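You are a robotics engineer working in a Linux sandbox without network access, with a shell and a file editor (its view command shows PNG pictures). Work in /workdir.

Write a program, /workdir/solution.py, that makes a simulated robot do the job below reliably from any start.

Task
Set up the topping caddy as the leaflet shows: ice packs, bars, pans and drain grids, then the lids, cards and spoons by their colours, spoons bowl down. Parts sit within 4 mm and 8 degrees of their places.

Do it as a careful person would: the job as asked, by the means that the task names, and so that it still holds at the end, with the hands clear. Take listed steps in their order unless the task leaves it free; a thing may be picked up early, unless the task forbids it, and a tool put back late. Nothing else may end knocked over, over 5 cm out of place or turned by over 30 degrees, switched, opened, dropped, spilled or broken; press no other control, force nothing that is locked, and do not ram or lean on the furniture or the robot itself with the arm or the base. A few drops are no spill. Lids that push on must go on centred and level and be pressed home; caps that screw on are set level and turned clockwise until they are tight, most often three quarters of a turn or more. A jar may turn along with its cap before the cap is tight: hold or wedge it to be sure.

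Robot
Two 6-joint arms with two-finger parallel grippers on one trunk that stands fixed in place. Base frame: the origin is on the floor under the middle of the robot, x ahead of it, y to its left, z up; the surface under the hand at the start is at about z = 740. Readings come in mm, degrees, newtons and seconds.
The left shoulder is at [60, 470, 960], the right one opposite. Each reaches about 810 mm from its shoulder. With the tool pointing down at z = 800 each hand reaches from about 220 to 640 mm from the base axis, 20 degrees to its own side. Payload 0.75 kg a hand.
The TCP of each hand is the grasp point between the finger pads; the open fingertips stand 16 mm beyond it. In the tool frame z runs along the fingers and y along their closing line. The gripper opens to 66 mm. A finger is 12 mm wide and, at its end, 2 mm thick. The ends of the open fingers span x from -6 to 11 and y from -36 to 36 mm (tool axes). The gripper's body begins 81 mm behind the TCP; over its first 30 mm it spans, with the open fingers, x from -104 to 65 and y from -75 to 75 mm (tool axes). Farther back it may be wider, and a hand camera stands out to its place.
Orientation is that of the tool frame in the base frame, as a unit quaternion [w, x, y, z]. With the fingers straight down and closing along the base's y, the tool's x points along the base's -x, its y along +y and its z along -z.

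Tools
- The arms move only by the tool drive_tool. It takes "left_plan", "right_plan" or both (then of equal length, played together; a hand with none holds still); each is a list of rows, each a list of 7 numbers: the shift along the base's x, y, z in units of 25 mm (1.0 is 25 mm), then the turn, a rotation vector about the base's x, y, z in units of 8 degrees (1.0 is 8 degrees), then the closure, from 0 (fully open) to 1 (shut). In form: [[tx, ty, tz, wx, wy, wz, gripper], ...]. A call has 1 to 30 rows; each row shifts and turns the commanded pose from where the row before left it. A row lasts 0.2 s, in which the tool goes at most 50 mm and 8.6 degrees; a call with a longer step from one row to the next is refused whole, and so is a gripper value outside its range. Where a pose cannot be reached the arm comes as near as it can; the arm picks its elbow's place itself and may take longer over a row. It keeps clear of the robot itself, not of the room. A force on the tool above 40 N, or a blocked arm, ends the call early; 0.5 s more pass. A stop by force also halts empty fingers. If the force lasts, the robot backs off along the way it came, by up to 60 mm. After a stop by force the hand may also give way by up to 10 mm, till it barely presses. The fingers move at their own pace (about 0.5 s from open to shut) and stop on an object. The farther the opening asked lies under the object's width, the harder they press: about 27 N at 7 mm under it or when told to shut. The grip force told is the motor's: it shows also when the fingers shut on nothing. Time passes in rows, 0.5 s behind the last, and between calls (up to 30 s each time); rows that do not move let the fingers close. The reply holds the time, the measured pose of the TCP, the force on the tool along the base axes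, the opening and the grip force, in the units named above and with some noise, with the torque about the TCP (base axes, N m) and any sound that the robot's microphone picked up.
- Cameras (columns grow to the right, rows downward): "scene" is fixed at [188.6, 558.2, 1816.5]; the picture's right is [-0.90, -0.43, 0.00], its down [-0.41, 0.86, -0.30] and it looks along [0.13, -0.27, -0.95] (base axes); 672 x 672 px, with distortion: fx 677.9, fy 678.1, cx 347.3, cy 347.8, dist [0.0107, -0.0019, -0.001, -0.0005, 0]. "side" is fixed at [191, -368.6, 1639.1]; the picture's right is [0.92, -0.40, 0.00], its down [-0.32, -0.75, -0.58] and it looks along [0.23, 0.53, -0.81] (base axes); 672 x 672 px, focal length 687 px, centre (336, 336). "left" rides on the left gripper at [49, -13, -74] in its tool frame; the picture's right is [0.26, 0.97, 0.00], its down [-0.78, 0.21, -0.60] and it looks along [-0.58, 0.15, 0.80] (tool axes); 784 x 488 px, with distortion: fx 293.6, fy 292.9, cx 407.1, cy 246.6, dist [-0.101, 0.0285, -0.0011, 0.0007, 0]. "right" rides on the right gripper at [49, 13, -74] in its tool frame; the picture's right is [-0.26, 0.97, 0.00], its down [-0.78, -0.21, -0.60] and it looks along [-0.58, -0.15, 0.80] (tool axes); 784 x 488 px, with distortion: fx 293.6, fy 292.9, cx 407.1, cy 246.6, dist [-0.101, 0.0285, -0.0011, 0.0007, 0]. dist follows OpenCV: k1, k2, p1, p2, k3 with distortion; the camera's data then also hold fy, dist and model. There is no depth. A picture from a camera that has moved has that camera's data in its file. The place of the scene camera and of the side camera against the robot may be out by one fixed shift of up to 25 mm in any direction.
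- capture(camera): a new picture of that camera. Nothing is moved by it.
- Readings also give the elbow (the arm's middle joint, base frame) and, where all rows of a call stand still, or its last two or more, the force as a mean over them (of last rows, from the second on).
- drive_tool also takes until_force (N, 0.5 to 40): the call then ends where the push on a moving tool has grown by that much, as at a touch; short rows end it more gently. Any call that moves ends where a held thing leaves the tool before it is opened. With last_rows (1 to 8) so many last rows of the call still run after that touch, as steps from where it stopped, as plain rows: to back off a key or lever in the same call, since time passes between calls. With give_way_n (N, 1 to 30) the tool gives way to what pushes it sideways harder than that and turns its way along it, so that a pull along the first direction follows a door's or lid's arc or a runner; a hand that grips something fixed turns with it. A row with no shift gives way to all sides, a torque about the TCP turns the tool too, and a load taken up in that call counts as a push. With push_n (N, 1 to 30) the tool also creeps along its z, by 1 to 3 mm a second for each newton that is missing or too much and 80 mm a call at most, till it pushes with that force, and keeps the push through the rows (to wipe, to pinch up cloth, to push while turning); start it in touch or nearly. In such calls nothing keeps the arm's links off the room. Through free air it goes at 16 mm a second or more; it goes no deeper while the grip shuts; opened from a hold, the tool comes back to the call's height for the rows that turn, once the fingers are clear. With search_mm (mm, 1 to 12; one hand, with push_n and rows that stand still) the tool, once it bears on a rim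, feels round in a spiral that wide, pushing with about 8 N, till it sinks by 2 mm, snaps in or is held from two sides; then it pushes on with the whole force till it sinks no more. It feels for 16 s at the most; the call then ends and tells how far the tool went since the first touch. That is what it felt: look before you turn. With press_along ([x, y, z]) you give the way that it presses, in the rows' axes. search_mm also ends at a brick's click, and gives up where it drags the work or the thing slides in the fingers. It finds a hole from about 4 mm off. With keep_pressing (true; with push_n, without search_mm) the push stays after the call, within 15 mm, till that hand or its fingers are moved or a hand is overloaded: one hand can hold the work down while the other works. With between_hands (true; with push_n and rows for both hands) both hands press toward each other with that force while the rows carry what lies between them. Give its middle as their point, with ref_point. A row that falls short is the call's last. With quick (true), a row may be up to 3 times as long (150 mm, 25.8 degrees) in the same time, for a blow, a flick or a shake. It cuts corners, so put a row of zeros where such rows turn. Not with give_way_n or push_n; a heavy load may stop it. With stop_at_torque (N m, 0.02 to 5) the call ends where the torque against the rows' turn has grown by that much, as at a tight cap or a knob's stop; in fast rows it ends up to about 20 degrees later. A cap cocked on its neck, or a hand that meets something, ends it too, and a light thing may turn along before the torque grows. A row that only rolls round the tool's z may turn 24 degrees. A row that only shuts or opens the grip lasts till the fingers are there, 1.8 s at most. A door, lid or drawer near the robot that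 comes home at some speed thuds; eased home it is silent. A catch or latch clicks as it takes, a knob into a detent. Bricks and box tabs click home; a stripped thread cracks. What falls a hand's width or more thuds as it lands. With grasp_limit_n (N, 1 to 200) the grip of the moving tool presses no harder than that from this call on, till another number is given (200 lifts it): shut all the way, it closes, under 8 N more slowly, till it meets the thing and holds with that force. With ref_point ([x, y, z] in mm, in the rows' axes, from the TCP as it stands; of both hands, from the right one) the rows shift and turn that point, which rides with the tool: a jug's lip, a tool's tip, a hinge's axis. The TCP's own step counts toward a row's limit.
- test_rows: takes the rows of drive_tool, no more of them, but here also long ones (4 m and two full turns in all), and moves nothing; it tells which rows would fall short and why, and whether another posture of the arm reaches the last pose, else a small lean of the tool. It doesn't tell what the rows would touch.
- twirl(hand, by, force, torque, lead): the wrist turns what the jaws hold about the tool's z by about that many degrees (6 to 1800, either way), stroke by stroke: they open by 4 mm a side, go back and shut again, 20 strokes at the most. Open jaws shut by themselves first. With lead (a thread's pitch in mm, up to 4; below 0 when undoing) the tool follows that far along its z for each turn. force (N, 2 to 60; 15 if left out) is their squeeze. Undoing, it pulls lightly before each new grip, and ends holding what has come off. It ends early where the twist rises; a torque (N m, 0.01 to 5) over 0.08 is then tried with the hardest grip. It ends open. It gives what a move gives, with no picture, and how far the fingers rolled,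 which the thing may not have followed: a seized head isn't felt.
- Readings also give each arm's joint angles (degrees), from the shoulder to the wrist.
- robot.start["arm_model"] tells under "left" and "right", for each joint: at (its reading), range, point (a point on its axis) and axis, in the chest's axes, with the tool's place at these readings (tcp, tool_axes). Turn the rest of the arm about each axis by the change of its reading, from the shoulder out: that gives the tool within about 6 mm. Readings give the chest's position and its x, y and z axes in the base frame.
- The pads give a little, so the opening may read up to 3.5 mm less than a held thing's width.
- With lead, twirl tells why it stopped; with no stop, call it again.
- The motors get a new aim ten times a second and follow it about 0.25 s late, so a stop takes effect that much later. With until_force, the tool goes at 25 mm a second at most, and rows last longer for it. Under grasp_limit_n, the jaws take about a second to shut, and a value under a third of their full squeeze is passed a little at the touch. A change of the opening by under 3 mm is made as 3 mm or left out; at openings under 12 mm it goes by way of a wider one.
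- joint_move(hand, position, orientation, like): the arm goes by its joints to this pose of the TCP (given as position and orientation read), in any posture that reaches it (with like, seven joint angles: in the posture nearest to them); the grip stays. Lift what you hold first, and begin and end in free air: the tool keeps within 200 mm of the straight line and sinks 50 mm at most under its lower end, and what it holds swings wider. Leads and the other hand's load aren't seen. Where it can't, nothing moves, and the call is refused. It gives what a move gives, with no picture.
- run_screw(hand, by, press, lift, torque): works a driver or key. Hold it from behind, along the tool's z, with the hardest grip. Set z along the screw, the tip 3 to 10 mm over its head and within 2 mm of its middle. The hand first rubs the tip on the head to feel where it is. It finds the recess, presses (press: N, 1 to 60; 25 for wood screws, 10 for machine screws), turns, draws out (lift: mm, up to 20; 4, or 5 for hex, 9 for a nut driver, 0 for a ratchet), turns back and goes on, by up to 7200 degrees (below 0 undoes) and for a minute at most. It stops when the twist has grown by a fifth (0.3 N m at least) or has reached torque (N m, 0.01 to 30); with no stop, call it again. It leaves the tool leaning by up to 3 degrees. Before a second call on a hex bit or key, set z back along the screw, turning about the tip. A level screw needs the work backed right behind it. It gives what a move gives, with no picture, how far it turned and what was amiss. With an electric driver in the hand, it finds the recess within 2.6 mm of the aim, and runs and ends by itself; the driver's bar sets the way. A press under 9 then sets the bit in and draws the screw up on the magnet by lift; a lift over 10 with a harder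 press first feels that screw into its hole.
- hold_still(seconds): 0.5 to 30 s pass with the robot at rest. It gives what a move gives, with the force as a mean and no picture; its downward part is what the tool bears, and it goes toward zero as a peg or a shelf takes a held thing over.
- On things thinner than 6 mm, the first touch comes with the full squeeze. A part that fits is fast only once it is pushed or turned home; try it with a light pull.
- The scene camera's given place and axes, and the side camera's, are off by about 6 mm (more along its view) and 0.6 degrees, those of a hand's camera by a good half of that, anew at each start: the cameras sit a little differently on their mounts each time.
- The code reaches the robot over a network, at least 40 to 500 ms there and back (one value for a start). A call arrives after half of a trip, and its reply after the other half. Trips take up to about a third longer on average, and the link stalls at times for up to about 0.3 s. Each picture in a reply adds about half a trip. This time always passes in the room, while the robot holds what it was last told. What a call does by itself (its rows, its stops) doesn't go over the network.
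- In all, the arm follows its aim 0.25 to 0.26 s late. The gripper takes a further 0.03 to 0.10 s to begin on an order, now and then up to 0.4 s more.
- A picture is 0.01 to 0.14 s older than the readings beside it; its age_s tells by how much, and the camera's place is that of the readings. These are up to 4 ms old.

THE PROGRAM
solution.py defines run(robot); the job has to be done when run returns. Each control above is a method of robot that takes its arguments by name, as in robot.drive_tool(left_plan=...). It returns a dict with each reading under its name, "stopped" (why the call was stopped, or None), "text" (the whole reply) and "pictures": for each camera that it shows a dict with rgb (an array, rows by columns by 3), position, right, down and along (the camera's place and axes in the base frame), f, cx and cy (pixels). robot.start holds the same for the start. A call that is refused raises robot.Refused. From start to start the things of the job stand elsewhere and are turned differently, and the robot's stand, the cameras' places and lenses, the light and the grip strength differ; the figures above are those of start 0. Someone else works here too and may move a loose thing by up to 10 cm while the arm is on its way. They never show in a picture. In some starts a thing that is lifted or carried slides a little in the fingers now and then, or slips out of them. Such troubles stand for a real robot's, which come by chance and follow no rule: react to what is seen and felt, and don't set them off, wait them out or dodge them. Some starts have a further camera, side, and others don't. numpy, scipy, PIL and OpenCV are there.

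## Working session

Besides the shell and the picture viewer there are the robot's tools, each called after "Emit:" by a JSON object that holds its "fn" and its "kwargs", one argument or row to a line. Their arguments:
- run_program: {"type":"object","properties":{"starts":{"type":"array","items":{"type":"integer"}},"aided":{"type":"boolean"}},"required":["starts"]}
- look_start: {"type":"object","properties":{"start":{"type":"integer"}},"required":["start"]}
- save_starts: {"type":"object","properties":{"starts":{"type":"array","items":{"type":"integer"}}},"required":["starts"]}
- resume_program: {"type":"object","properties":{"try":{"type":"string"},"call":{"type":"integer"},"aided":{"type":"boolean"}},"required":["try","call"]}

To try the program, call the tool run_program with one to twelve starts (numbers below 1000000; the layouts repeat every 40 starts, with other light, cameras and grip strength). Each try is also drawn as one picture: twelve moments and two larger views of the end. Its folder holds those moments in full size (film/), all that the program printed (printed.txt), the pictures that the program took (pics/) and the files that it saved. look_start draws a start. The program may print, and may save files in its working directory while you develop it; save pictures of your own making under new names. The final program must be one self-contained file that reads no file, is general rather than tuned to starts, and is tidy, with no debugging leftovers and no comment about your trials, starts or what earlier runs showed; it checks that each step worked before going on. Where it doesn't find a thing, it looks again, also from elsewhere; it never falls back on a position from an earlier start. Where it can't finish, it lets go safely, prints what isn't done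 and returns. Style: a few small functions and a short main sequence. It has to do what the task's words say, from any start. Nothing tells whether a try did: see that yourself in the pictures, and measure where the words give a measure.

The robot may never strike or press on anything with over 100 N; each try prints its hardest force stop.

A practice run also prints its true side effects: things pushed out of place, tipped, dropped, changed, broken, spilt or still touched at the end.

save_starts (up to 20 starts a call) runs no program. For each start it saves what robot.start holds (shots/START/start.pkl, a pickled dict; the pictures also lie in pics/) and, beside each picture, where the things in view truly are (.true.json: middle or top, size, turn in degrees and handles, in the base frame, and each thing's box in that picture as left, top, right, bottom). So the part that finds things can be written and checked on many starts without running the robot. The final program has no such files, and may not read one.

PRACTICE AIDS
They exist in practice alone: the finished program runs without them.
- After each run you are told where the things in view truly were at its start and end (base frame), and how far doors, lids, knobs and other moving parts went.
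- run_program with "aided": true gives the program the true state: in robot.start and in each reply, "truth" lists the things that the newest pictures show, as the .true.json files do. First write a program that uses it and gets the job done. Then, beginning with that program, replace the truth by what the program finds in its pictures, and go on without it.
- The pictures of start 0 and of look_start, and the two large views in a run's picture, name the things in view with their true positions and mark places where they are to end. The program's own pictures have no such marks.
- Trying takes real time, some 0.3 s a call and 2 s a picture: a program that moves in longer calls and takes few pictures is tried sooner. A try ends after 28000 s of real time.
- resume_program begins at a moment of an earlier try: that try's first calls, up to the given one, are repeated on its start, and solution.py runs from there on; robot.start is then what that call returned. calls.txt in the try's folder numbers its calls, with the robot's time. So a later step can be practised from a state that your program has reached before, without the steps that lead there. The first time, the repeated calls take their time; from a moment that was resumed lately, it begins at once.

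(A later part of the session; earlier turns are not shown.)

```bash
cd /workdir; cat src/g_find.py src/h_hands.py src/i_job.py
```

```text
# ---------------------------------------------------------------- finding things

BETWEEN_TRAYS = ((330, 680), (-100, 400))
CADDY_VIEWS = {    # distance, lean, roll and spin
    "left": [(300, 15, 0, 0), (220, 0, 15, -60), (200, -10, -15, -130), (210, 30, -15, 60), (220, 30, 15, 130)],
    "right": [(330, 20, 0, 0), (300, 35, 15, 50), (300, 20, -15, -50), (300, 45, 0, -120)]}
SURVEYS = {    # the bearings and distances to look from, and the area that they show
    "left": ((18, -15), (280, 420, 560), ((280, 740), (200, 750))),
    "right": ((50, 24), (310, 450, 580), ((280, 740), (-420, 120)))}
STOCK = {"left": [(LID, 1), (CARD, 1), (PAN, 3)], "right": [(ICE, 2), (SPOON, 1), (GRID, 3), (BAR, 2)]}
GROUND = {TRAY: TABLE, BAR: TRAY_FLOOR + 2, SPOON: TRAY_FLOOR + 4}


def around(point, reach):
    return np.array(point[:2])[:, None] + (-reach, reach)


def best_fit(fits):
    return max(fits, key=lambda found: found.support, default=Fit(None))


def spot_caddy(table, view, reach=70):
    """Finds the caddy in a view that may be some degrees off."""
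    caddy = table.caddy
    area = BETWEEN_TRAYS if caddy.place is None else around(caddy.place[:3, 3], reach)
    return best_fit(fit(caddy, [view], guess @ turned(z=turn), (6, 6, 12, 4, 4, 4))
                    for _, guess in search(caddy, [view], area, TABLE, 3) for turn in (0, 180))


def calibrate(table, arms):
    """Looks at the caddy in many postures, to learn its place and the arms' joint errors."""
    sightings = []
    for arm in arms:
        for way in CADDY_VIEWS[arm.side] * 2:
            if sum(sighting[0] is arm for sighting in sightings) == len(CADDY_VIEWS[arm.side]):
                break
            middle = np.mean(BETWEEN_TRAYS, 1) if table.caddy.place is None else table.caddy.place[:2, 3]
            view = look_toward(table, arm, np.r_[middle, TABLE + 35], *way)
            found = spot_caddy(table, view)
            if found.support > 0.72:
                sightings.append((arm, arm.joints, invert(view.place) @ found.place, found.certainty))
                table.caddy.place = found.place
                solve_errors(arms, sightings, table.caddy)
        park(table, arm)
        if sum(sighting[0] is arm for sighting in sightings) < 2:
            raise Trouble(f"the {arm.side} hand does not find the caddy")


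def best_views(views, point):
    """The three views that show a point from nearest by."""
    def distance(view):
        return np.linalg.norm(view.place[:3, 3] - point) + 1000 * (not view.shows(view.pixels(point)))
    return sorted(views, key=distance)[:3]


def find(table, things, views, area, grounds=None):
    """Searches an area for like things, and places as many of them as it is sure of."""
    shape, colour = things[0].shape, things[0].colour
    spread = (3, 4, 6, 8, 6, 3) if shape is BAR else (3, 3, 3, 3, 3, 3)
    found = []
    for ground in grounds or [GROUND.get(shape, TRAY_FLOOR)]:
        for score, guess in search(things[0], views, area, ground, 10 if shape is BAR else len(things) + 3):
            result = fit(things[0], best_views(views, guess[:3, 3]), guess, spread, table.placed())
            found.append((score + result.support, Thing(shape, colour, result.place)))
    waiting = list(things)
    for merit, thing in sorted(found, key=lambda entry: -entry[0]):
        known = [other for other in table.of_kind(shape, colour) if other.place is not None]
        if waiting and merit > 1.2 and all(overlap(thing, other) < 0.3 for other in known):
            waiting.pop().place = thing.place


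def find_tray(table, views, area):
    """Finds a tray, and the rails in it if it has any."""
    tray = Thing(TRAY)
    for _, guess in search(tray, views, area, TABLE, 1):
        tray.place = levelled(fit(tray, views, guess, (3, 3, 2, 0.5, 0.5, 2)).place, TABLE)
        table.things.append(tray)


def add_fittings(table):
    """Adds the holders that the cards stand in and the rails that the spoons lie on."""
    trays = table.of_kind(TRAY)
    for thing in table.placed():
        if thing.shape is CARD:
            table.things.append(Thing(HOLDER, place=levelled(thing.place, TRAY_FLOOR)))
    spoons = [thing.place[:3, 3] for thing in table.placed() if thing.shape is SPOON]
    if spoons and trays:
        places = [tray.place @ turned(z=turn) for tray in trays for turn in (0, 180)]
        place = min(places, key=lambda place: np.linalg.norm(carry(place, (75, 87, 0)) - np.median(spoons, 0)))
        table.things.append(Thing(RAILS, place=place))


def look_over(table, arm):
    """Takes pictures of an arm's side of the table."""
    headings, radii, _ = SURVEYS[arm.side]
    views = []
    for heading, way in zip(headings, (1, -1)):
        for radius in radii[::way]:
            views.append(look_from(table, arm, arm.nearest_joints(arm.over(heading, radius, 215, 8 * (radius > 500)))))
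    park(table, arm)
    return views


def survey(table, arms):
    """Finds the trays and all the parts."""
    for arm in arms:
        views, area = look_over(table, arm), SURVEYS[arm.side][2]
        find_tray(table, views, area)
        for shape, count in STOCK[arm.side]:
            for colour in {ICE: ["blue"], LID: LANES, CARD: LANES, SPOON: LANES}.get(shape, [None]):
                things = [Thing(shape, colour) for _ in range(count)]
                table.things += things
                find(table, things, views, area)
    add_fittings(table)


# ---------------------------------------------------------------- looking closely

def middle_of(thing):
    return thing.place @ pose(thing.shape.bounds.mean(0))


def doubt(table, thing, views):
    """How unsure of a thing's pose some views would leave us."""
    gains = np.vstack([edge_gains(view, *visible_edges(thing.shape, thing.place, view, table.placed(thing)),
                                  middle_of(thing), thing) for view in views])
    variances = np.diag(np.linalg.inv(gains.T @ gains / 10 + np.diag([0.05] * 6 + [BLOOM ** -2])))
    return variances[:3].sum() + 0.3 * variances[3:6].sum()


def best_viewpoint(table, arm, things, other_eyes, distance=170):
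    """The posture whose view of some things adds most to the views from other camera poses."""
    target, blank = np.mean([middle_of(thing)[:3, 3] for thing in things], 0), arm.view(arm.lens)
    like = other_eyes[-1] @ invert(arm.mount) if other_eyes else arm.tool()

    def worth(joints, cost):
        views = [blank.seen_from(eye) for eye in (*other_eyes, arm.tool(joints) @ arm.mount)]
        return np.log(sum(doubt(table, thing, views) for thing in things)) + 0.15 * cost

    options = list(zip(*viewpoints(table, arm, target, distance, like)))[:40]
    return min(options, key=lambda option: worth(*option))[0]


def refit(table, thing, views):
    """Corrects a thing's place, by much only if the views clearly say so; or gives it up for lost."""
    near, far = (fit(thing, views, thing.place, spread, table.placed(thing), middle_of(thing))
                 for spread in ((2, 2, 1.2, 1.5, 1.5, 2.5), (6, 6, 7, 11, 11, 8)))
    found = far if far.support > near.support + 0.06 else near
    thing.near, thing.place = middle_of(thing)[:3, 3], found.place if found.support > 0.5 else None
    if thing.place is None:
        raise Trouble(f"the {thing} is not where it was")


def sight_caddy(table, arm, view):
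    """Corrects the caddy's place to where a view has it; tells whether it is seen there."""
    others = table.placed(table.caddy)
    if arm.load:
        others.append(Thing(arm.load.shape, place=arm.tool() @ arm.load.place))
    found = fit(table.caddy, [view], levelled(table.caddy.place, TABLE), (2.5, 2.5, 1, 0.3, 0.3, 1), others)
    if found.support > 0.5:
        table.move_caddy(found.place)
    return found.support > 0.5


def seek_caddy(table, arm):
    """Looks for the caddy from farther away."""
    for way in CADDY_VIEWS[arm.side]:
        view = look_toward(table, arm, carry(table.caddy.place, (0, 0, 35)), 320, *way[1:])
        found = spot_caddy(table, view, 130)
        if found.support > 0.5:
            return table.move_caddy(levelled(found.place, TABLE))
    raise Trouble("the caddy is not to be found")


def inspect(table, arm, things, distance=170):
    """Measures how things sit in the caddy: from where the camera is, and from another side."""
    views = []
    for view in (arm.look(), None):
        view = view or look_from(table, arm, best_viewpoint(table, arm, things, [views[0].place], distance))
        before = table.caddy.place
        sight_caddy(table, arm, view)
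        views = [old.seen_from(table.caddy.place @ invert(before) @ old.place) for old in views] + [view]
    for thing in things:
        refit(table, thing, views)


def nearest_arm(arms, point):
    return min(arms, key=lambda arm: np.linalg.norm(arm.shoulder - point))


def seek(table, arms, thing):
    """Looks for a lost thing: around where it was, and then over the whole table."""
    if thing.near is not None:
        arm = nearest_arm(arms, thing.near)
        clear_way(table, arms, arm)
        views = [look_toward(table, arm, thing.near, 230, 10, roll, -2 * roll) for roll in (0, 18, -18)]
        find(table, [thing], views, around(thing.near, 130))
    for arm in arms:
        if thing.place is None:
            clear_way(table, arms, arm)
            find(table, [thing], look_over(table, arm), SURVEYS[arm.side][2])
    if thing.place is None:
        raise Trouble(f"the {thing} is not to be found")


def clear_way(table, arms, working):
    for arm in arms:
        if arm is not working:
            park(table, arm)


# ---------------------------------------------------------------- handling things

def sight_load(arm, view):
    """Corrects how the load sits in the fingers; tells whether it is seen there."""
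    load, views = arm.load, [view.seen_from(arm.mount)]
    near = fit(load, views, load.taken, (1.2, 0.4, 0.7, 0.8, 2.5, 0.8), frame=PAD)
    far = fit(load, views, load.place, (6, 0.6, 5, 1.5, 14, 1.5), frame=PAD)
    if max(near.support, far.support) < 0.6:
        far = best_fit(fit(load, views, PAD @ turned(y=turn) @ invert(PAD) @ load.place, (10, 1.5, 8, 5, 10, 5), frame=PAD)
                       for turn in range(-60, 61, 20))
    if far.support > max(near.support + 0.1, 0.5):
        load.place = load.taken = far.place
    elif near.support > 0.45:
        load.place = near.place
    return max(near.support, far.support) > 0.45


def stand_off(table, tool):
    """A pose behind a grasp where the open hand is clear and can look."""
    relief, points = table.relief(), hand_points(FULL_GAP)
    for distance in (55, 75, 95, 120):
        if clearance(relief, backed(tool, distance), points) > 10:
            break
    return backed(tool, distance)


def close_on(arm, thing, place, offer):
    """Brings the fingers round a thing, and shuts them."""
    tool, pads = place @ offer.tool, PAD[None, :3, 3]
    arm.settle(backed(tool, 20), pads, tool[:3, 2], 0.7, first=offer.grasp.opening)
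    arm.creep(tool, 10)
    if max(arm.miss(tool, pads, tool[:3, 2])) > 3.5:
        arm.slide(backed(tool, 40))
        raise Trouble(f"the fingers met something at the {thing}")
    taken = invert(offer.grasp.held @ from_twist(offset(tool, arm.tool()) * (1, 0, 1, 0, 1, 0)))
    arm.grip(0)
    arm.load = Load(thing.shape, thing.colour, taken, thing=thing, taken=taken, width=offer.grasp.width)


def let_go(table, arm):
    """Opens the fingers and backs away."""
    tool, load, arm.load = arm.tool(), arm.load, None
    load.thing.place = tool @ load.place
    arm.grip(min(load.width + 11, FULL_GAP))
    arm.creep(backed(tool, 20), 8)
    arm.slide(stand_off(table, tool), then=FULL_GAP)


def pick(table, thing, offer):
    """Looks at a thing from two sides and lifts it, unless it lies otherwise than was planned for."""
    arm, before = offer.arm, thing.place
    behind = arm.nearest_joints(stand_off(table, thing.place @ offer.tool))
    aside = best_viewpoint(table, arm, [thing], [arm.tool(behind) @ arm.mount])
    views = [look_from(table, arm, joints) for joints in (aside, behind)]
    refit(table, thing, views)
    found = fit(thing, views[1:], thing.place, (0.6, 0.6, 0.3, 0.3, 0.3, 0.5), table.placed(thing), middle_of(thing))
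    if found.support < 0.4:
        raise Trouble(f"the {thing} is not seen from close by")
    if abs(offset(before, found.place)).max() > 5:
        return
    close_on(arm, thing, found.place, offer)
    thing.place, tool = None, arm.tool()
    arm.creep(raised(tool, 30), 12)
    if not sight_load(arm, arm.look()):
        arm.creep(tool)
        let_go(table, arm)
        raise Trouble(f"the {thing} did not come along")


def tool_over(arm, goal, height, aside=(0, 0, 0)):
    """The tool's pose with its load some way up from a goal."""
    return pose(goal.way * height + aside) @ goal.place @ invert(arm.load.place)


def height_over(arm, goal):
    """By how much the load's highest corner is still short of a goal."""
    points = corners(arm.load.shape.bounds)
    return ((carry(arm.tool() @ arm.load.place, points) - carry(goal.place, points)) @ goal.way).max()


def hover(table, arm, goal):
    """Carries the load to above its goal and looks at it."""
    before = arm.load.place
    view = look_from(table, arm, arm.nearest_joints(tool_over(arm, goal, goal.depth + 22)))
    sight_load(arm, view)
    if abs(offset(before, arm.load.place)).max() > 6:
        raise Trouble(f"the {arm.load} has slid in the fingers")
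    return view


def lower(arm, goal, aside=(0, 0, 0)):
    """Lowers the load to its goal in short steps; tells whether it got there."""
    points = carry(arm.load.place, corners(arm.load.shape.bounds))
    arm.settle(tool_over(arm, goal, goal.depth + 3, aside), points, -goal.way, 0.5)
    home, heights = tool_over(arm, goal, 0, aside), [*np.arange(goal.depth - 8, 5, -14), -1.5]
    for height in heights:
        arm.creep(pose(goal.way * height) @ home)
        if height in (heights[0], heights[-1]):
            sight_load(arm, arm.look())
        if height_over(arm, goal) > max(height, 0) + 4:
            return False
    return True


def put_down(table, offer):
    hover(table, offer.arm, offer.goal)
    lower(offer.arm, offer.goal)
    let_go(table, offer.arm)


def seat(table, slot, offer):
    """Puts the load into its slot, trying again a little to each side where it catches."""
    arm = offer.arm
    if not sight_caddy(table, arm, hover(table, arm, offer.goal)):
        seek_caddy(table, arm)
        raise Trouble("the caddy was not where it had been")
    goal = min(slot.goals(table), key=lambda goal: np.linalg.norm(offset(goal.place, offer.goal.place)))
    for aside in ((0, 0, 0), (0, 0, 0), (0, 1.3, 0), (0, -1.3, 0), (1.2, 0, 0), (-1.2, 0, 0)):
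        if lower(arm, goal, table.caddy.place[:3, :3] @ aside):
            break
        arm.creep(raised(arm.tool(), max(goal.depth + 15 - height_over(arm, goal), 15)), 10)
        view = arm.look()
        sight_load(arm, view)
    else:
        raise Trouble(f"the {slot.thing} does not go in")
    let_go(table, arm)
    inspect(table, arm, [slot.pan.thing, slot.thing] if slot.shape is GRID else [slot.thing])


def hand_over(table, offer, taking):
    """Passes the load to the other hand in the air."""
    giver, taker, thing = offer.arm, taking.arm, offer.arm.load.thing
    travel(table, taker, taker.nearest_joints(backed(offer.goal.place @ taking.tool, 90)), first=FULL_GAP)
    tool = offer.goal.place @ invert(giver.load.place)
    travel(table, giver, giver.nearest_joints(backed(tool, 60)))
    giver.slide(tool)
    sight_load(giver, giver.look())
    place = giver.tool() @ giver.load.place
    taker.slide(backed(place @ taking.tool, 45))
    found = fit(thing, [taker.look()], place, (2, 2, 2, 1.5, 1.5, 1.5), frame=place @ taking.tool @ PAD)
    close_on(taker, thing, found.place if found.support > 0.4 else place, taking)
    giver.load = None
    giver.grip(30)
    giver.slide(backed(tool, 80))
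    sight_load(taker, taker.look())


# ---------------------------------------------------------------- the job

def is_filled(table, slot, slack=0.0):
    """Whether a slot's thing sits in it. A pan must sit truer, as its lid will follow it."""
    if slot.thing is None or slot.thing.place is None:
        return False
    error = slot.error(table)
    within = min((1.9 if slot.shape is PAN else 3.1) + slack, 3.8)
    return np.linalg.norm(error[:2]) < within and np.linalg.norm(error[:3]) < 4 and np.linalg.norm(error[3:]) < 7


def choose_thing(table, slot, slots):
    """The like part, not yet used, that lies nearest to the caddy."""
    used = [other.thing for other in slots]
    spare = [thing for thing in table.of_kind(slot.shape, slot.colour) if thing not in used]
    return min(spare, key=lambda thing: np.inf if thing.place is None else
               np.linalg.norm(thing.place[:3, 3] - table.caddy.place[:3, 3]))


def advance(table, arms, slot):
    """Takes the next step toward filling a slot."""
    thing = slot.thing
    holding = [Offer(0, arm, Grasp(invert(arm.load.place), arm.load.width)) for arm in arms if arm.load]
    if not holding and thing.place is None:
        return seek(table, arms, thing)
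    how, offer, taking = plan(table, arms, slot, holding or ways_to_take(table, arms, thing))
    if not np.isfinite(offer.cost):
        raise Trouble(f"there is no way to bring the {thing} to its place")
    clear_way(table, arms, offer.arm)
    if not holding:
        pick(table, thing, offer)
    elif how == "seat":
        seat(table, slot, offer)
    elif how == "hand over":
        hand_over(table, offer, taking)
    else:
        put_down(table, offer)


def fill(table, arms, slot):
    for attempt in range(14):
        try:
            advance(table, arms, slot)
        except Trouble as trouble:
            print(trouble)
            slot.thing.setbacks += 1
        if is_filled(table, slot, 0.1 * attempt):
            return
    raise Trouble(f"the {slot.thing} is not in its place")


def run(robot):
    table, arms, steps = Table(), [Arm(robot, "left"), Arm(robot, "right")], all_slots()
    slots = [slot for step in steps for slot in step]
    try:
        for arm in arms:
            park(table, arm)
            find_mount(arm)
        calibrate(table, arms)
        survey(table, arms)
        for slot in slots:
            slot.thing = choose_thing(table, slot, slots)
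            fill(table, arms, slot)
    except Trouble as trouble:
        print(trouble)
    for arm in arms:
        park(table, arm)
```

```bash
cd /workdir; cat dev/x_log.py dev/x_guard.py dev/x_lim.py dev/build.py dev/sm.sh dev/lg.sh
```

```text
import pickle as _pk, time as _t, builtins as _b
np.set_printoptions(suppress=True,linewidth=200,precision=1)
_LOG=open('log.txt','w',buffering=1); _FITS=[]; _TRUTH={}; _S=dict(pic=0,t0=_t.time(),depth=0,time=0,table=None,arms=None,calls=0)
def _say(*a): _b.print('%4.0f %4.0f c%d'%(_t.time()-_S['t0'],_S['time'],_S['calls']),'  '*_S['depth'],*a,file=_LOG)
def print(*a,**k):
    _b.print(*a,**k)
    if not k: _say('PRINT',*a)
def _wrap(name,show=lambda *a,**k:'',after=None):
    f=globals()[name]
    def g(*a,**k):
        _say(name,show(*a,**k)); _S['depth']+=1
        try: r=f(*a,**k)
        finally: _S['depth']-=1
        if after: _say(' ->',after(r,*a,**k))
        return r
    globals()[name]=g
_look=Arm.look
def _lk(s):
    class P:
        def capture(_,**k):
            r=robot.capture(**k); _S['truth']=r.get('truth'); return r
    robot=s.robot; s.robot=P()
    try: v=_look(s)
    finally: s.robot=robot
    _TRUTH[_S['calls']+1]=_S['truth']; v.data['call']=_S['calls']+1
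    _S['pic']+=1; _S['calls']+=1; v.data['n']=_S['pic']; v.data['side']=s.side; v.data['gap']=s.gap; v.data['mount']=s.mount; v.data['joints']=s.joints; v.data['base']=v.place
    return v
Arm.look=_lk
_fit=fit
def fit(thing,views,guess,spread,others=(),frame=None):
    r=_fit(thing,views,guess,spread,others,frame); fr=guess if frame is None else frame
    _FITS.append(dict(shape=thing.shape.name,colour=thing.colour,views=[({k:x for k,x in v.data.items() if k!='rgb'},v.place) for v in views],guess=guess,spread=spread,frame=frame,
        others=[(o.shape.name,o.colour,o.place) for o in others],place=r.place,support=r.support,count=r.count,who=_sys._getframe(1).f_code.co_name))
    if _FITS[-1]['who']=='<genexpr>': _FITS[-1]['who']=_sys._getframe(2).f_code.co_name
    if _FITS[-1]['who'] not in('find','best_fit'): _say('fit#%d'%(len(_FITS)-1),thing,'pic',[v.data.get('call') for v in views],'sup %.2f n %d'%(r.support,r.count),to_twist(invert(fr)@r.place@invert(guess)@fr))
    return r
_read=Arm.read
def _rd(s,reply):
    _read(s,reply); _S['time']=reply['time_s']; _S['reply']=reply; _S['calls']+='arm_model' not in reply
    t=reply.get('text','')
    if any(w in t for w in('sound','heard','short','reach','thud','click','left the')): _say('TEXT',' '.join(l for l in t.splitlines() if any(w in l for w in('sound','heard','short','reach','thud','click','left the')))[:300])
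Arm.read=_rd
_drive=Arm.drive; _MOVES=[]
def _dr(s,aims,openings):
    q0=s.joints.copy()
    try: _drive(s,aims,openings)
    finally: _MOVES.append(dict(side=s.side,q0=q0,c=s.inverse(np.array(aims[:len(openings)])),q=s.joints.copy(),call=_S['calls'],held=s.load and s.load.shape.name,raw=_S['reply'][s.side+'_joint angles']))
Arm.drive=_dr
_play=Arm.play
def _fo(s,rows,**k):
    a=s.tool(); goal=s.tool(rows[-1]); who=_sys._getframe(1).f_code.co_name
    try: _play(s,rows,**k)
    finally:
        b=s.tool(); _say(s.side[0].upper(),who,goal[:3,3],'d %.0f'%np.linalg.norm(goal[:3,3]-a[:3,3]),'miss',b[:3,3]-goal[:3,3],to_twist(b@invert(goal))[3:],'q',s.joints.round().astype(int),'gap %.1f'%s.gap,'F',np.round(_S['reply'][s.side+'_contact_force']).astype(int))
Arm.play=_fo
_KEY={'ice pack':'ice','bar':'pan bar','pan':'topping pan','drain grid':'grid','lid':'lid','card':'card','spoon':'spoon','caddy':'caddy'}
def _true(slot,table):
    """true offset of the nearest like thing from the slot, in the caddy's axes"""
    tr=_S.get('truth') or []; c=[t for t in tr if 'caddy' in t['name']]
    if c: _S['cad']=c[0]
    c=_S.get('cad'); ts=[t for t in tr if _KEY[slot.shape.name] in t['name']]
    if not c or not ts: return None
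    yaw=min((c['yaw']+k for k in(0,180,-180,360,-360)),key=lambda y:abs(y-yaw_of(table.caddy.place)))
    C=pose((*c['centre'][:2],740),(0,0,yaw))@pose((0,7,0)); want=carry(pose((slot.lane,0,0))@slot.seat,slot.shape.bounds.mean(0))
    t=min(ts,key=lambda t:np.linalg.norm(carry(invert(C),t['centre'])-want)); e=carry(invert(C),t['centre'])-want
    return (e,'yaw',(t['yaw']-yaw+90)%180-90,'tilt',t['tilt']) if np.linalg.norm(e)<90 else None
_grip=Arm.grip
def _gr(s,o):
    a=s.tool(); _grip(s,o); _say(s.side[0].upper(),'grip',o,'gap',s.gap,'force',_S['reply'][s.side+'_finger_force'],'moved',offset(a,s.tool()))
Arm.grip=_gr
def _keep(table,arms,*a): _S['table'],_S['arms']=table,arms; return ''
_wrap('calibrate',_keep,lambda r,t,arms:(t.caddy.place[:2,3],round(yaw_of(t.caddy.place),1),[(a.error,to_twist(a.flange)) for a in arms]))
_wrap('spot_caddy',after=lambda r,*a,**k:'%.2f'%r.support); _wrap('solve_errors',after=lambda r,*a:r)
_wrap('survey',after=lambda r,t,a:'\n'+'\n'.join('      %s %s'%(x,None if x.place is None else to_twist(x.place)) for x in t.things))
_wrap('plan',after=lambda r,*a:(r[0],r[1].arm and r[1].arm.side,round(r[1].cost,1),r[1].goal and to_twist(r[1].goal.place),'hold',r[1].grasp and to_twist(r[1].grasp.held)))
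for _n in('pick','seat','put_down','hand_over','seek','let_go','close_on','inspect','seek_caddy'): _wrap(_n)
_wrap('lower',after=lambda r,arm,goal,*a:('LOWER',str(arm.load),r,round(height_over(arm,goal),1),'true',_true(_S['slot'],_S['table'])))
_fill=fill
def fill(table,arms,slot):
    _S['slot']=slot; _say('FILL',str(slot.thing),slot.lane)
    try: _fill(table,arms,slot); _say('DONE',str(slot.thing),slot.error(table),'true',_true(slot,table))
    except Trouble as t:
        if not globals().get('LOOSE',1): raise
        print('GIVE UP',t)
        for a in arms:
            if a.load: a.grip(FULL_GAP); a.lose()
_inspect=inspect
def inspect(table,*a):
    _inspect(table,*a); _say('SEEN',str(_S['slot'].thing),_S['slot'].error(table),'true',_true(_S['slot'],table))
import sys as _sys
_run=run
def run(robot):
    try: _run(robot)
    except Exception:
        import traceback; print(traceback.format_exc())
    finally:
        _pk.dump((_FITS,_TRUTH),open('fits.pkl','wb')); _pk.dump(_MOVES,open('moves.pkl','wb')); _b.print('robot time',_S['time'])

import signal as _signal, faulthandler as _fh, time as _time, sys as _sys
cv2.setNumThreads(1)
class _Guard:
    """watchdog: ends the try if it computes too long between calls or runs too long"""
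    def __init__(s,robot,total):
        s._r=robot; s._end=_time.time()+total; s.Refused=robot.Refused; s.start=robot.start; s.n=0; s.busy=0.0
        def boom(*a): raise KeyboardInterrupt('watchdog')
        try: _signal.signal(_signal.SIGALRM,boom); s._sig=True
        except ValueError: s._sig=False
        s._arm()
    def _arm(s):
        if s._sig: _signal.alarm(240)
        _fh.dump_traceback_later(300,exit=True,file=_sys.__stderr__)
    def off(s):
        if s._sig: _signal.alarm(0)
        _fh.cancel_dump_traceback_later()
    def __getattr__(s,name):
        f=getattr(s._r,name)
        def call(**k):
            if _time.time()>s._end: raise KeyboardInterrupt('total time')
            s._arm(); s.n+=1; t=_time.time(); r=f(**k); s.busy+=_time.time()-t; s._arm(); return r
        return call
_inner=run
def run(robot):
    g=_Guard(robot,globals().get('LIMIT',2400)); t=_time.time()
    try: _inner(g)
    except KeyboardInterrupt:
        import traceback; traceback.print_exc(file=_sys.stdout)
    finally:
        g.off(); print('calls',g.n,'real %.0f s, in robot %.0f s, cpu %.0f s'%(_time.time()-t,g.busy,_time.process_time()),'alarm',g._sig)
LIMIT=2200
import glob,sys
s=''.join(open(f).read() for f in sorted(glob.glob('/workdir/src/[a-y]_*.py')))
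for f in sys.argv[1:]: s+='\n\n'+open('/workdir/dev/'+f).read()
open('/workdir/solution.py','w').write(s); print(len(s.splitlines()),'lines')
#!/bin/bash
# sm.sh RUN_startS [n] : compact story of a try
grep -E "FILL|DONE|PRINT|TEXT|LOWER|SEEN" /workdir/runs/$1/log.txt | sed -E 's/^ *[0-9]+ +[0-9]+ //; s/ +/ /g; s/array//g; s/np.float64//g; s/\(the readings.*//; s/approached as far as the arm can//' | awk '{k=$0; sub(/^c[0-9]+ /,"",k); if(k!=p) print; p=k}' | cut -c1-170 | head -${2:-200}
#!/bin/bash
# lg.sh RUN_startS from to : the log between two calls
awk -v a=$2 -v b=$3 '{c=substr($3,2)+0} $3 ~ /^c[0-9]+$/ && c>=a && c<=b' /workdir/runs/$1/log.txt | sed -E 's/^ *[0-9]+ +[0-9]+ //; s/ +/ /g; s/array//g; s/np.float64//g; s/\[ /[/g; s/ \]/]/g' | cut -c1-${4:-175}
```

```bash
cd /workdir; ls runs; for s in 1 2; do echo ==== $s; dev/sm.sh 014_start$s 75; done
```

```text
003_start0
004_start0
005_start0
006_start0
007_start0
007_start3
008_start0
008_start13
008_start19
008_start21
008_start3
008_start31
008_start4
008_start7
009_start0
010_start0
010_start11
010_start23
011_start0
012_start0
013_start0
014_start0
014_start1
014_start2
014_start3
014_start5
014_start6
015_start0
016_start0
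==== 1
c51 FILL blue ice pack -50
c73 -> ('LOWER', 'blue ice pack', True, (0.5), 'true', None)
c96 -> ('LOWER', 'blue ice pack', True, (1.6), 'true', (([0., 2., 0.]), 'yaw', 0.0, 'tilt', 1))
c102 SEEN blue ice pack [-0.5 1.3 0.6 0.5 -0.6 -0.2] true (([-1., 2., 0.]), 'yaw', 0.0, 'tilt', 0)
c102 DONE blue ice pack [-0.5 1.3 0.6 0.5 -0.6 -0.2] true (([-1., 2., 0.]), 'yaw', 0.0, 'tilt', 0)
c102 FILL blue ice pack 50
c121 -> ('LOWER', 'blue ice pack', True, (0.5), 'true', None)
c148 -> ('LOWER', 'blue ice pack', True, (0.4), 'true', (([-1., 1., 0.]), 'yaw', 0.0, 'tilt', 0))
c154 SEEN blue ice pack [-1.4 1. -0. 0.8 -0.4 -0.2] true (([-1., 1., 0.]), 'yaw', 0.0, 'tilt', 0)
c154 DONE blue ice pack [-1.4 1. -0. 0.8 -0.4 -0.2] true (([-1., 1., 0.]), 'yaw', 0.0, 'tilt', 0)
c154 FILL bar -38
c172 -> ('LOWER', 'bar', True, (1.2), 'true', None)
c195 -> ('LOWER', 'bar', False, (8.4), 'true', (([-1., 5., 6.]), 'yaw', 0.0, 'tilt', 6))
c204 -> ('LOWER', 'bar', True, (3.1), 'true', (([0., 9., 2.]), 'yaw', 0.0, 'tilt', 11))
c210 SEEN bar [ 0.1 -1.5 -0.9 -1.4 2.2 0.8] true (([ 0., 8., -7.]), 'yaw', 0.0, 'tilt', 19)
c210 DONE bar [ 0.1 -1.5 -0.9 -1.4 2.2 0.8] true (([ 0., 8., -7.]), 'yaw', 0.0, 'tilt', 19)
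c210 FILL bar 38
c231 -> ('LOWER', 'bar', False, (27.8), 'true', (([ 1., -2., 7.]), 'yaw', 1.0, 'tilt', 5))
c240 -> ('LOWER', 'bar', False, (9.7), 'true', (([ 5., 1., 33.]), 'yaw', 8.0, 'tilt', 41))
c249 -> ('LOWER', 'bar', True, (0.4), 'true', (([ 7., -2., 25.]), 'yaw', 8.0, 'tilt', 35))
c255 SEEN bar [ 14.4 -8.1 -6.6 -23.6 13.2 14.7] true (([15., -6., -5.]), 'yaw', -90.0, 'tilt', 96)
c282 -> ('LOWER', 'bar', False, (6.6), 'true', (([-1., 3., 6.]), 'yaw', -89.0, 'tilt', 90))
c290 -> ('LOWER', 'bar', True, (2.4), 'true', (([0., 7., 7.]), 'yaw', -86.0, 'tilt', 90))
c296 SEEN bar [-0.1 7. 6.2 6.1 1.2 -0.7] true (([0., 7., 6.]), 'yaw', -90.0, 'tilt', 90)
c313 -> ('LOWER', 'bar', True, (0.2), 'true', (([-1., 1., 0.]), 'yaw', -29.0, 'tilt', 90))
c319 SEEN bar [-0.7 0.6 -0.2 0. 0.6 -0.1] true (([-1., 1., 0.]), 'yaw', -90.0, 'tilt', 90)
c319 DONE bar [-0.7 0.6 -0.2 0. 0.6 -0.1] true (([-1., 1., 0.]), 'yaw', -90.0, 'tilt', 90)
c319 FILL pan -76.0
c340 -> ('LOWER', 'pan', False, (5.6), 'true', (([0., 1., 5.]), 'yaw', 0.0, 'tilt', 5))
c352 -> ('LOWER', 'pan', False, (11.8), 'true', (([-1., 1., 5.]), 'yaw', 0.0, 'tilt', 5))
c364 -> ('LOWER', 'pan', True, (-0.3), 'true', (([-1., 1., 5.]), 'yaw', 0.0, 'tilt', 4))
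c370 SEEN pan [-1.4 0.4 4.2 5. -1. 0.4] true (([-1., 1., 5.]), 'yaw', 0.0, 'tilt', 5)
c392 -> ('LOWER', 'pan', True, (0.6), 'true', (([1., 1., 5.]), 'yaw', 0.0, 'tilt', 5))
c398 SEEN pan [ 0.3 0.5 4.4 5.6 0.2 -0.1] true (([1., 1., 5.]), 'yaw', 0.0, 'tilt', 5)
c419 -> ('LOWER', 'pan', True, (2.4), 'true', (([-1., 1., 7.]), 'yaw', 0.0, 'tilt', 4))
c425 SEEN pan [-1.4 0.4 4.3 5.2 -0.4 -0.2] true (([-1., 1., 5.]), 'yaw', 0.0, 'tilt', 5)
c449 -> ('LOWER', 'pan', True, (1.1), 'true', (([1., 1., 5.]), 'yaw', 0.0, 'tilt', 5))
c455 SEEN pan [ 3.2 0.4 5.1 5.2 -0.7 -0.1] true (([1., 1., 5.]), 'yaw', 0.0, 'tilt', 5)
c477 -> ('LOWER', 'pan', True, (1.2), 'true', (([0., 1., 6.]), 'yaw', 0.0, 'tilt', 4))
c483 SEEN pan [-0.8 0.6 4.2 5.3 -0.5 -0.3] true (([0., 1., 5.]), 'yaw', 0.0, 'tilt', 5)
c506 -> ('LOWER', 'pan', True, (1.3), 'true', (([0., 1., 6.]), 'yaw', 0.0, 'tilt', 4))
c512 SEEN pan [-0.5 0.6 4.4 5.3 -0.3 -0. ] true (([0., 1., 5.]), 'yaw', 0.0, 'tilt', 5)
c533 -> ('LOWER', 'pan', True, (1.6), 'true', (([-1., 1., 6.]), 'yaw', 0.0, 'tilt', 4))
c539 SEEN pan [-1.6 1.3 4.9 4.8 -0.2 -0. ] true (([-1., 1., 5.]), 'yaw', 0.0, 'tilt', 5)
c539 PRINT GIVE UP the pan is not in its place
c539 FILL pan 0.0
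c564 -> ('LOWER', 'pan', True, (-0.3), 'true', (([-1., 0., 5.]), 'yaw', -1.0, 'tilt', 5))
c570 SEEN pan [-0.8 0.1 5.4 5.1 0.3 -0.4] true (([-1., 0., 5.]), 'yaw', -1.0, 'tilt', 5)
c579 PRINT the left arm does not settle
c589 TEXT left hand out of reach, : row 1 (row 1: the arm can't take that pose from this posture; short by 0.0 mm and 4.0 degrees)
c589 PRINT the left arm did not get through: out of reach
c590 PRINT the left arm is held up
c601 PRINT the pan is not seen from close by
c605 PRINT the pan is not where it was
c637 PRINT the pan is not to be found
c701 PRINT GIVE UP the pan is not in its place
c701 FILL pan 76.0
c722 -> ('LOWER', 'pan', True, (1.3), 'true', (([-1., 0., 0.]), 'yaw', 0.0, 'tilt', 0))
c728 SEEN pan [ 0.2 -0.3 0.8 -0.4 -0.8 -0.1] true (([-1., -1., 0.]), 'yaw', 0.0, 'tilt', 0)
c728 DONE pan [ 0.2 -0.3 0.8 -0.4 -0.8 -0.1] true (([-1., -1., 0.]), 'yaw', 0.0, 'tilt', 0)
c728 FILL drain grid -76.0
c750 -> ('LOWER', 'drain grid', False, (45.3), 'true', (([-4. , 2. , 41.5]), 'yaw', -1.0, 'tilt', 3))
c757 PRINT the left arm does not settle
c766 PRINT the drain grid has slid in the fingers
c775 -> ('LOWER', 'drain grid', True, (-0.6), 'true', None)
c796 PRINT the left arm does not settle
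c798 PRINT the drain grid has slid in the fingers
c806 PRINT the caddy was not where it had been
c813 PRINT the left arm is held up
c815 PRINT the left arm did not get through: stopped in row 8 (left hand): the force on the tool passed its limit at 43 N 
c815 PRINT GIVE UP the drain grid is not in its place
c816 FILL drain grid 0.0
c816 PRINT Traceback (most recent call last):
 try: _fill(table,arms,slot); _say('DONE',str(slot.thing),slot.error(table),'true',_true(slot,table))
c816 PRINT calls 816 real 874 s, in robot 737 s, cpu 107 s alarm True
==== 2
c51 FILL blue ice pack -50
c70 -> ('LOWER', 'blue ice pack', True, (0.9), 'true', None)
c97 -> ('LOWER', 'blue ice pack', True, (1.7), 'true', (([1.8, 2.7, 1. ]), 'yaw', 0.0, 'tilt', 2))
c103 SEEN blue ice pack [ 1.3 2.3 1.1 0.1 -2.3 -0.1] true (([1.8, 2.7, 0. ]), 'yaw', 0.0, 'tilt', 0)
c103 DONE blue ice pack [ 1.3 2.3 1.1 0.1 -2.3 -0.1] true (([1.8, 2.7, 0. ]), 'yaw', 0.0, 'tilt', 0)
c103 FILL blue ice pack 50
c128 -> ('LOWER', 'blue ice pack', True, (2.0), 'true', (([-0.5, -1.4, 1. ]), 'yaw', 0.0, 'tilt', 1))
c134 SEEN blue ice pack [ 0.1 -1.2 0.6 -0.2 -1.6 0.4] true (([-0.3, -0.5, 0. ]), 'yaw', 0.0, 'tilt', 0)
c134 DONE blue ice pack [ 0.1 -1.2 0.6 -0.2 -1.6 0.4] true (([-0.3, -0.5, 0. ]), 'yaw', 0.0, 'tilt', 0)
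c134 FILL bar -38
c153 -> ('LOWER', 'bar', True, (1.0), 'true', None)
c165 PRINT the bar is not where it was
c171 PRINT there is no way to bring the bar to its place
c171 PRINT GIVE UP the bar is not in its place
c171 FILL bar 38
c171 PRINT there is no way to bring the bar to its place
c171 PRINT GIVE UP the bar is not in its place
c171 FILL pan -76.0
c192 -> ('LOWER', 'pan', True, (1.9), 'true', (([-1.9, 0.8, 1. ]), 'yaw', 0.0, 'tilt', 1))
c198 SEEN pan [-1.7 0.7 -0.2 -0.1 -0.4 -0.1] true (([-1.9, 0.8, 0. ]), 'yaw', 0.0, 'tilt', 0)
c198 DONE pan [-1.7 0.7 -0.2 -0.1 -0.4 -0.1] true (([-1.9, 0.8, 0. ]), 'yaw', 0.0, 'tilt', 0)
c198 FILL pan 0.0
c218 -> ('LOWER', 'pan', True, (1.8), 'true', (([-0.7, 1.5, 0. ]), 'yaw', 0.0, 'tilt', 0))
c224 SEEN pan [-1.2 1. 0.3 0. 0.3 0.1] true (([-1.6, 1.8, 0. ]), 'yaw', 0.0, 'tilt', 0)
c224 DONE pan [-1.2 1. 0.3 0. 0.3 0.1] true (([-1.6, 1.8, 0. ]), 'yaw', 0.0, 'tilt', 0)
c224 FILL pan 76.0
c250 PRINT the pan is not to be found
c588 PRINT GIVE UP the pan is not in its place
c588 FILL drain grid -76.0
c608 -> ('LOWER', 'drain grid', False, (6.9), 'true', None)
c616 PRINT there is no way to bring the drain grid to its place
c616 PRINT GIVE UP the drain grid is not in its place
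c616 FILL drain grid 0.0
c637 PRINT the right arm does not settle
c646 -> ('LOWER', 'drain grid', True, (1.5), 'true', (([ 7.4, 4.4, 48.5]), 'yaw', 60.0, 'tilt', 0))
c673 -> ('LOWER', 'drain grid', True, (1.5), 'true', (([-1.6, 1.8, 1.5]), 'yaw', 0.0, 'tilt', 0))
c679 SEEN drain grid [-8.3 1.3 0.9 0.2 -0.1 0.1] true (([-1.6, 1.8, 0.5]), 'yaw', 0.0, 'tilt', 0)
c683 DONE drain grid [-2.1 1. 1.2 0.2 -0.3 0.1] true (([-1.6, 1.8, 0.5]), 'yaw', 0.0, 'tilt', 0)
c683 FILL drain grid 76.0
c683 PRINT Traceback (most recent call last):
 try: _fill(table,arms,slot); _say('DONE',str(slot.thing),slot.error(table),'true',_true(slot,table))
c683 PRINT calls 683 real 720 s, in robot 580 s, cpu 112 s alarm True
```

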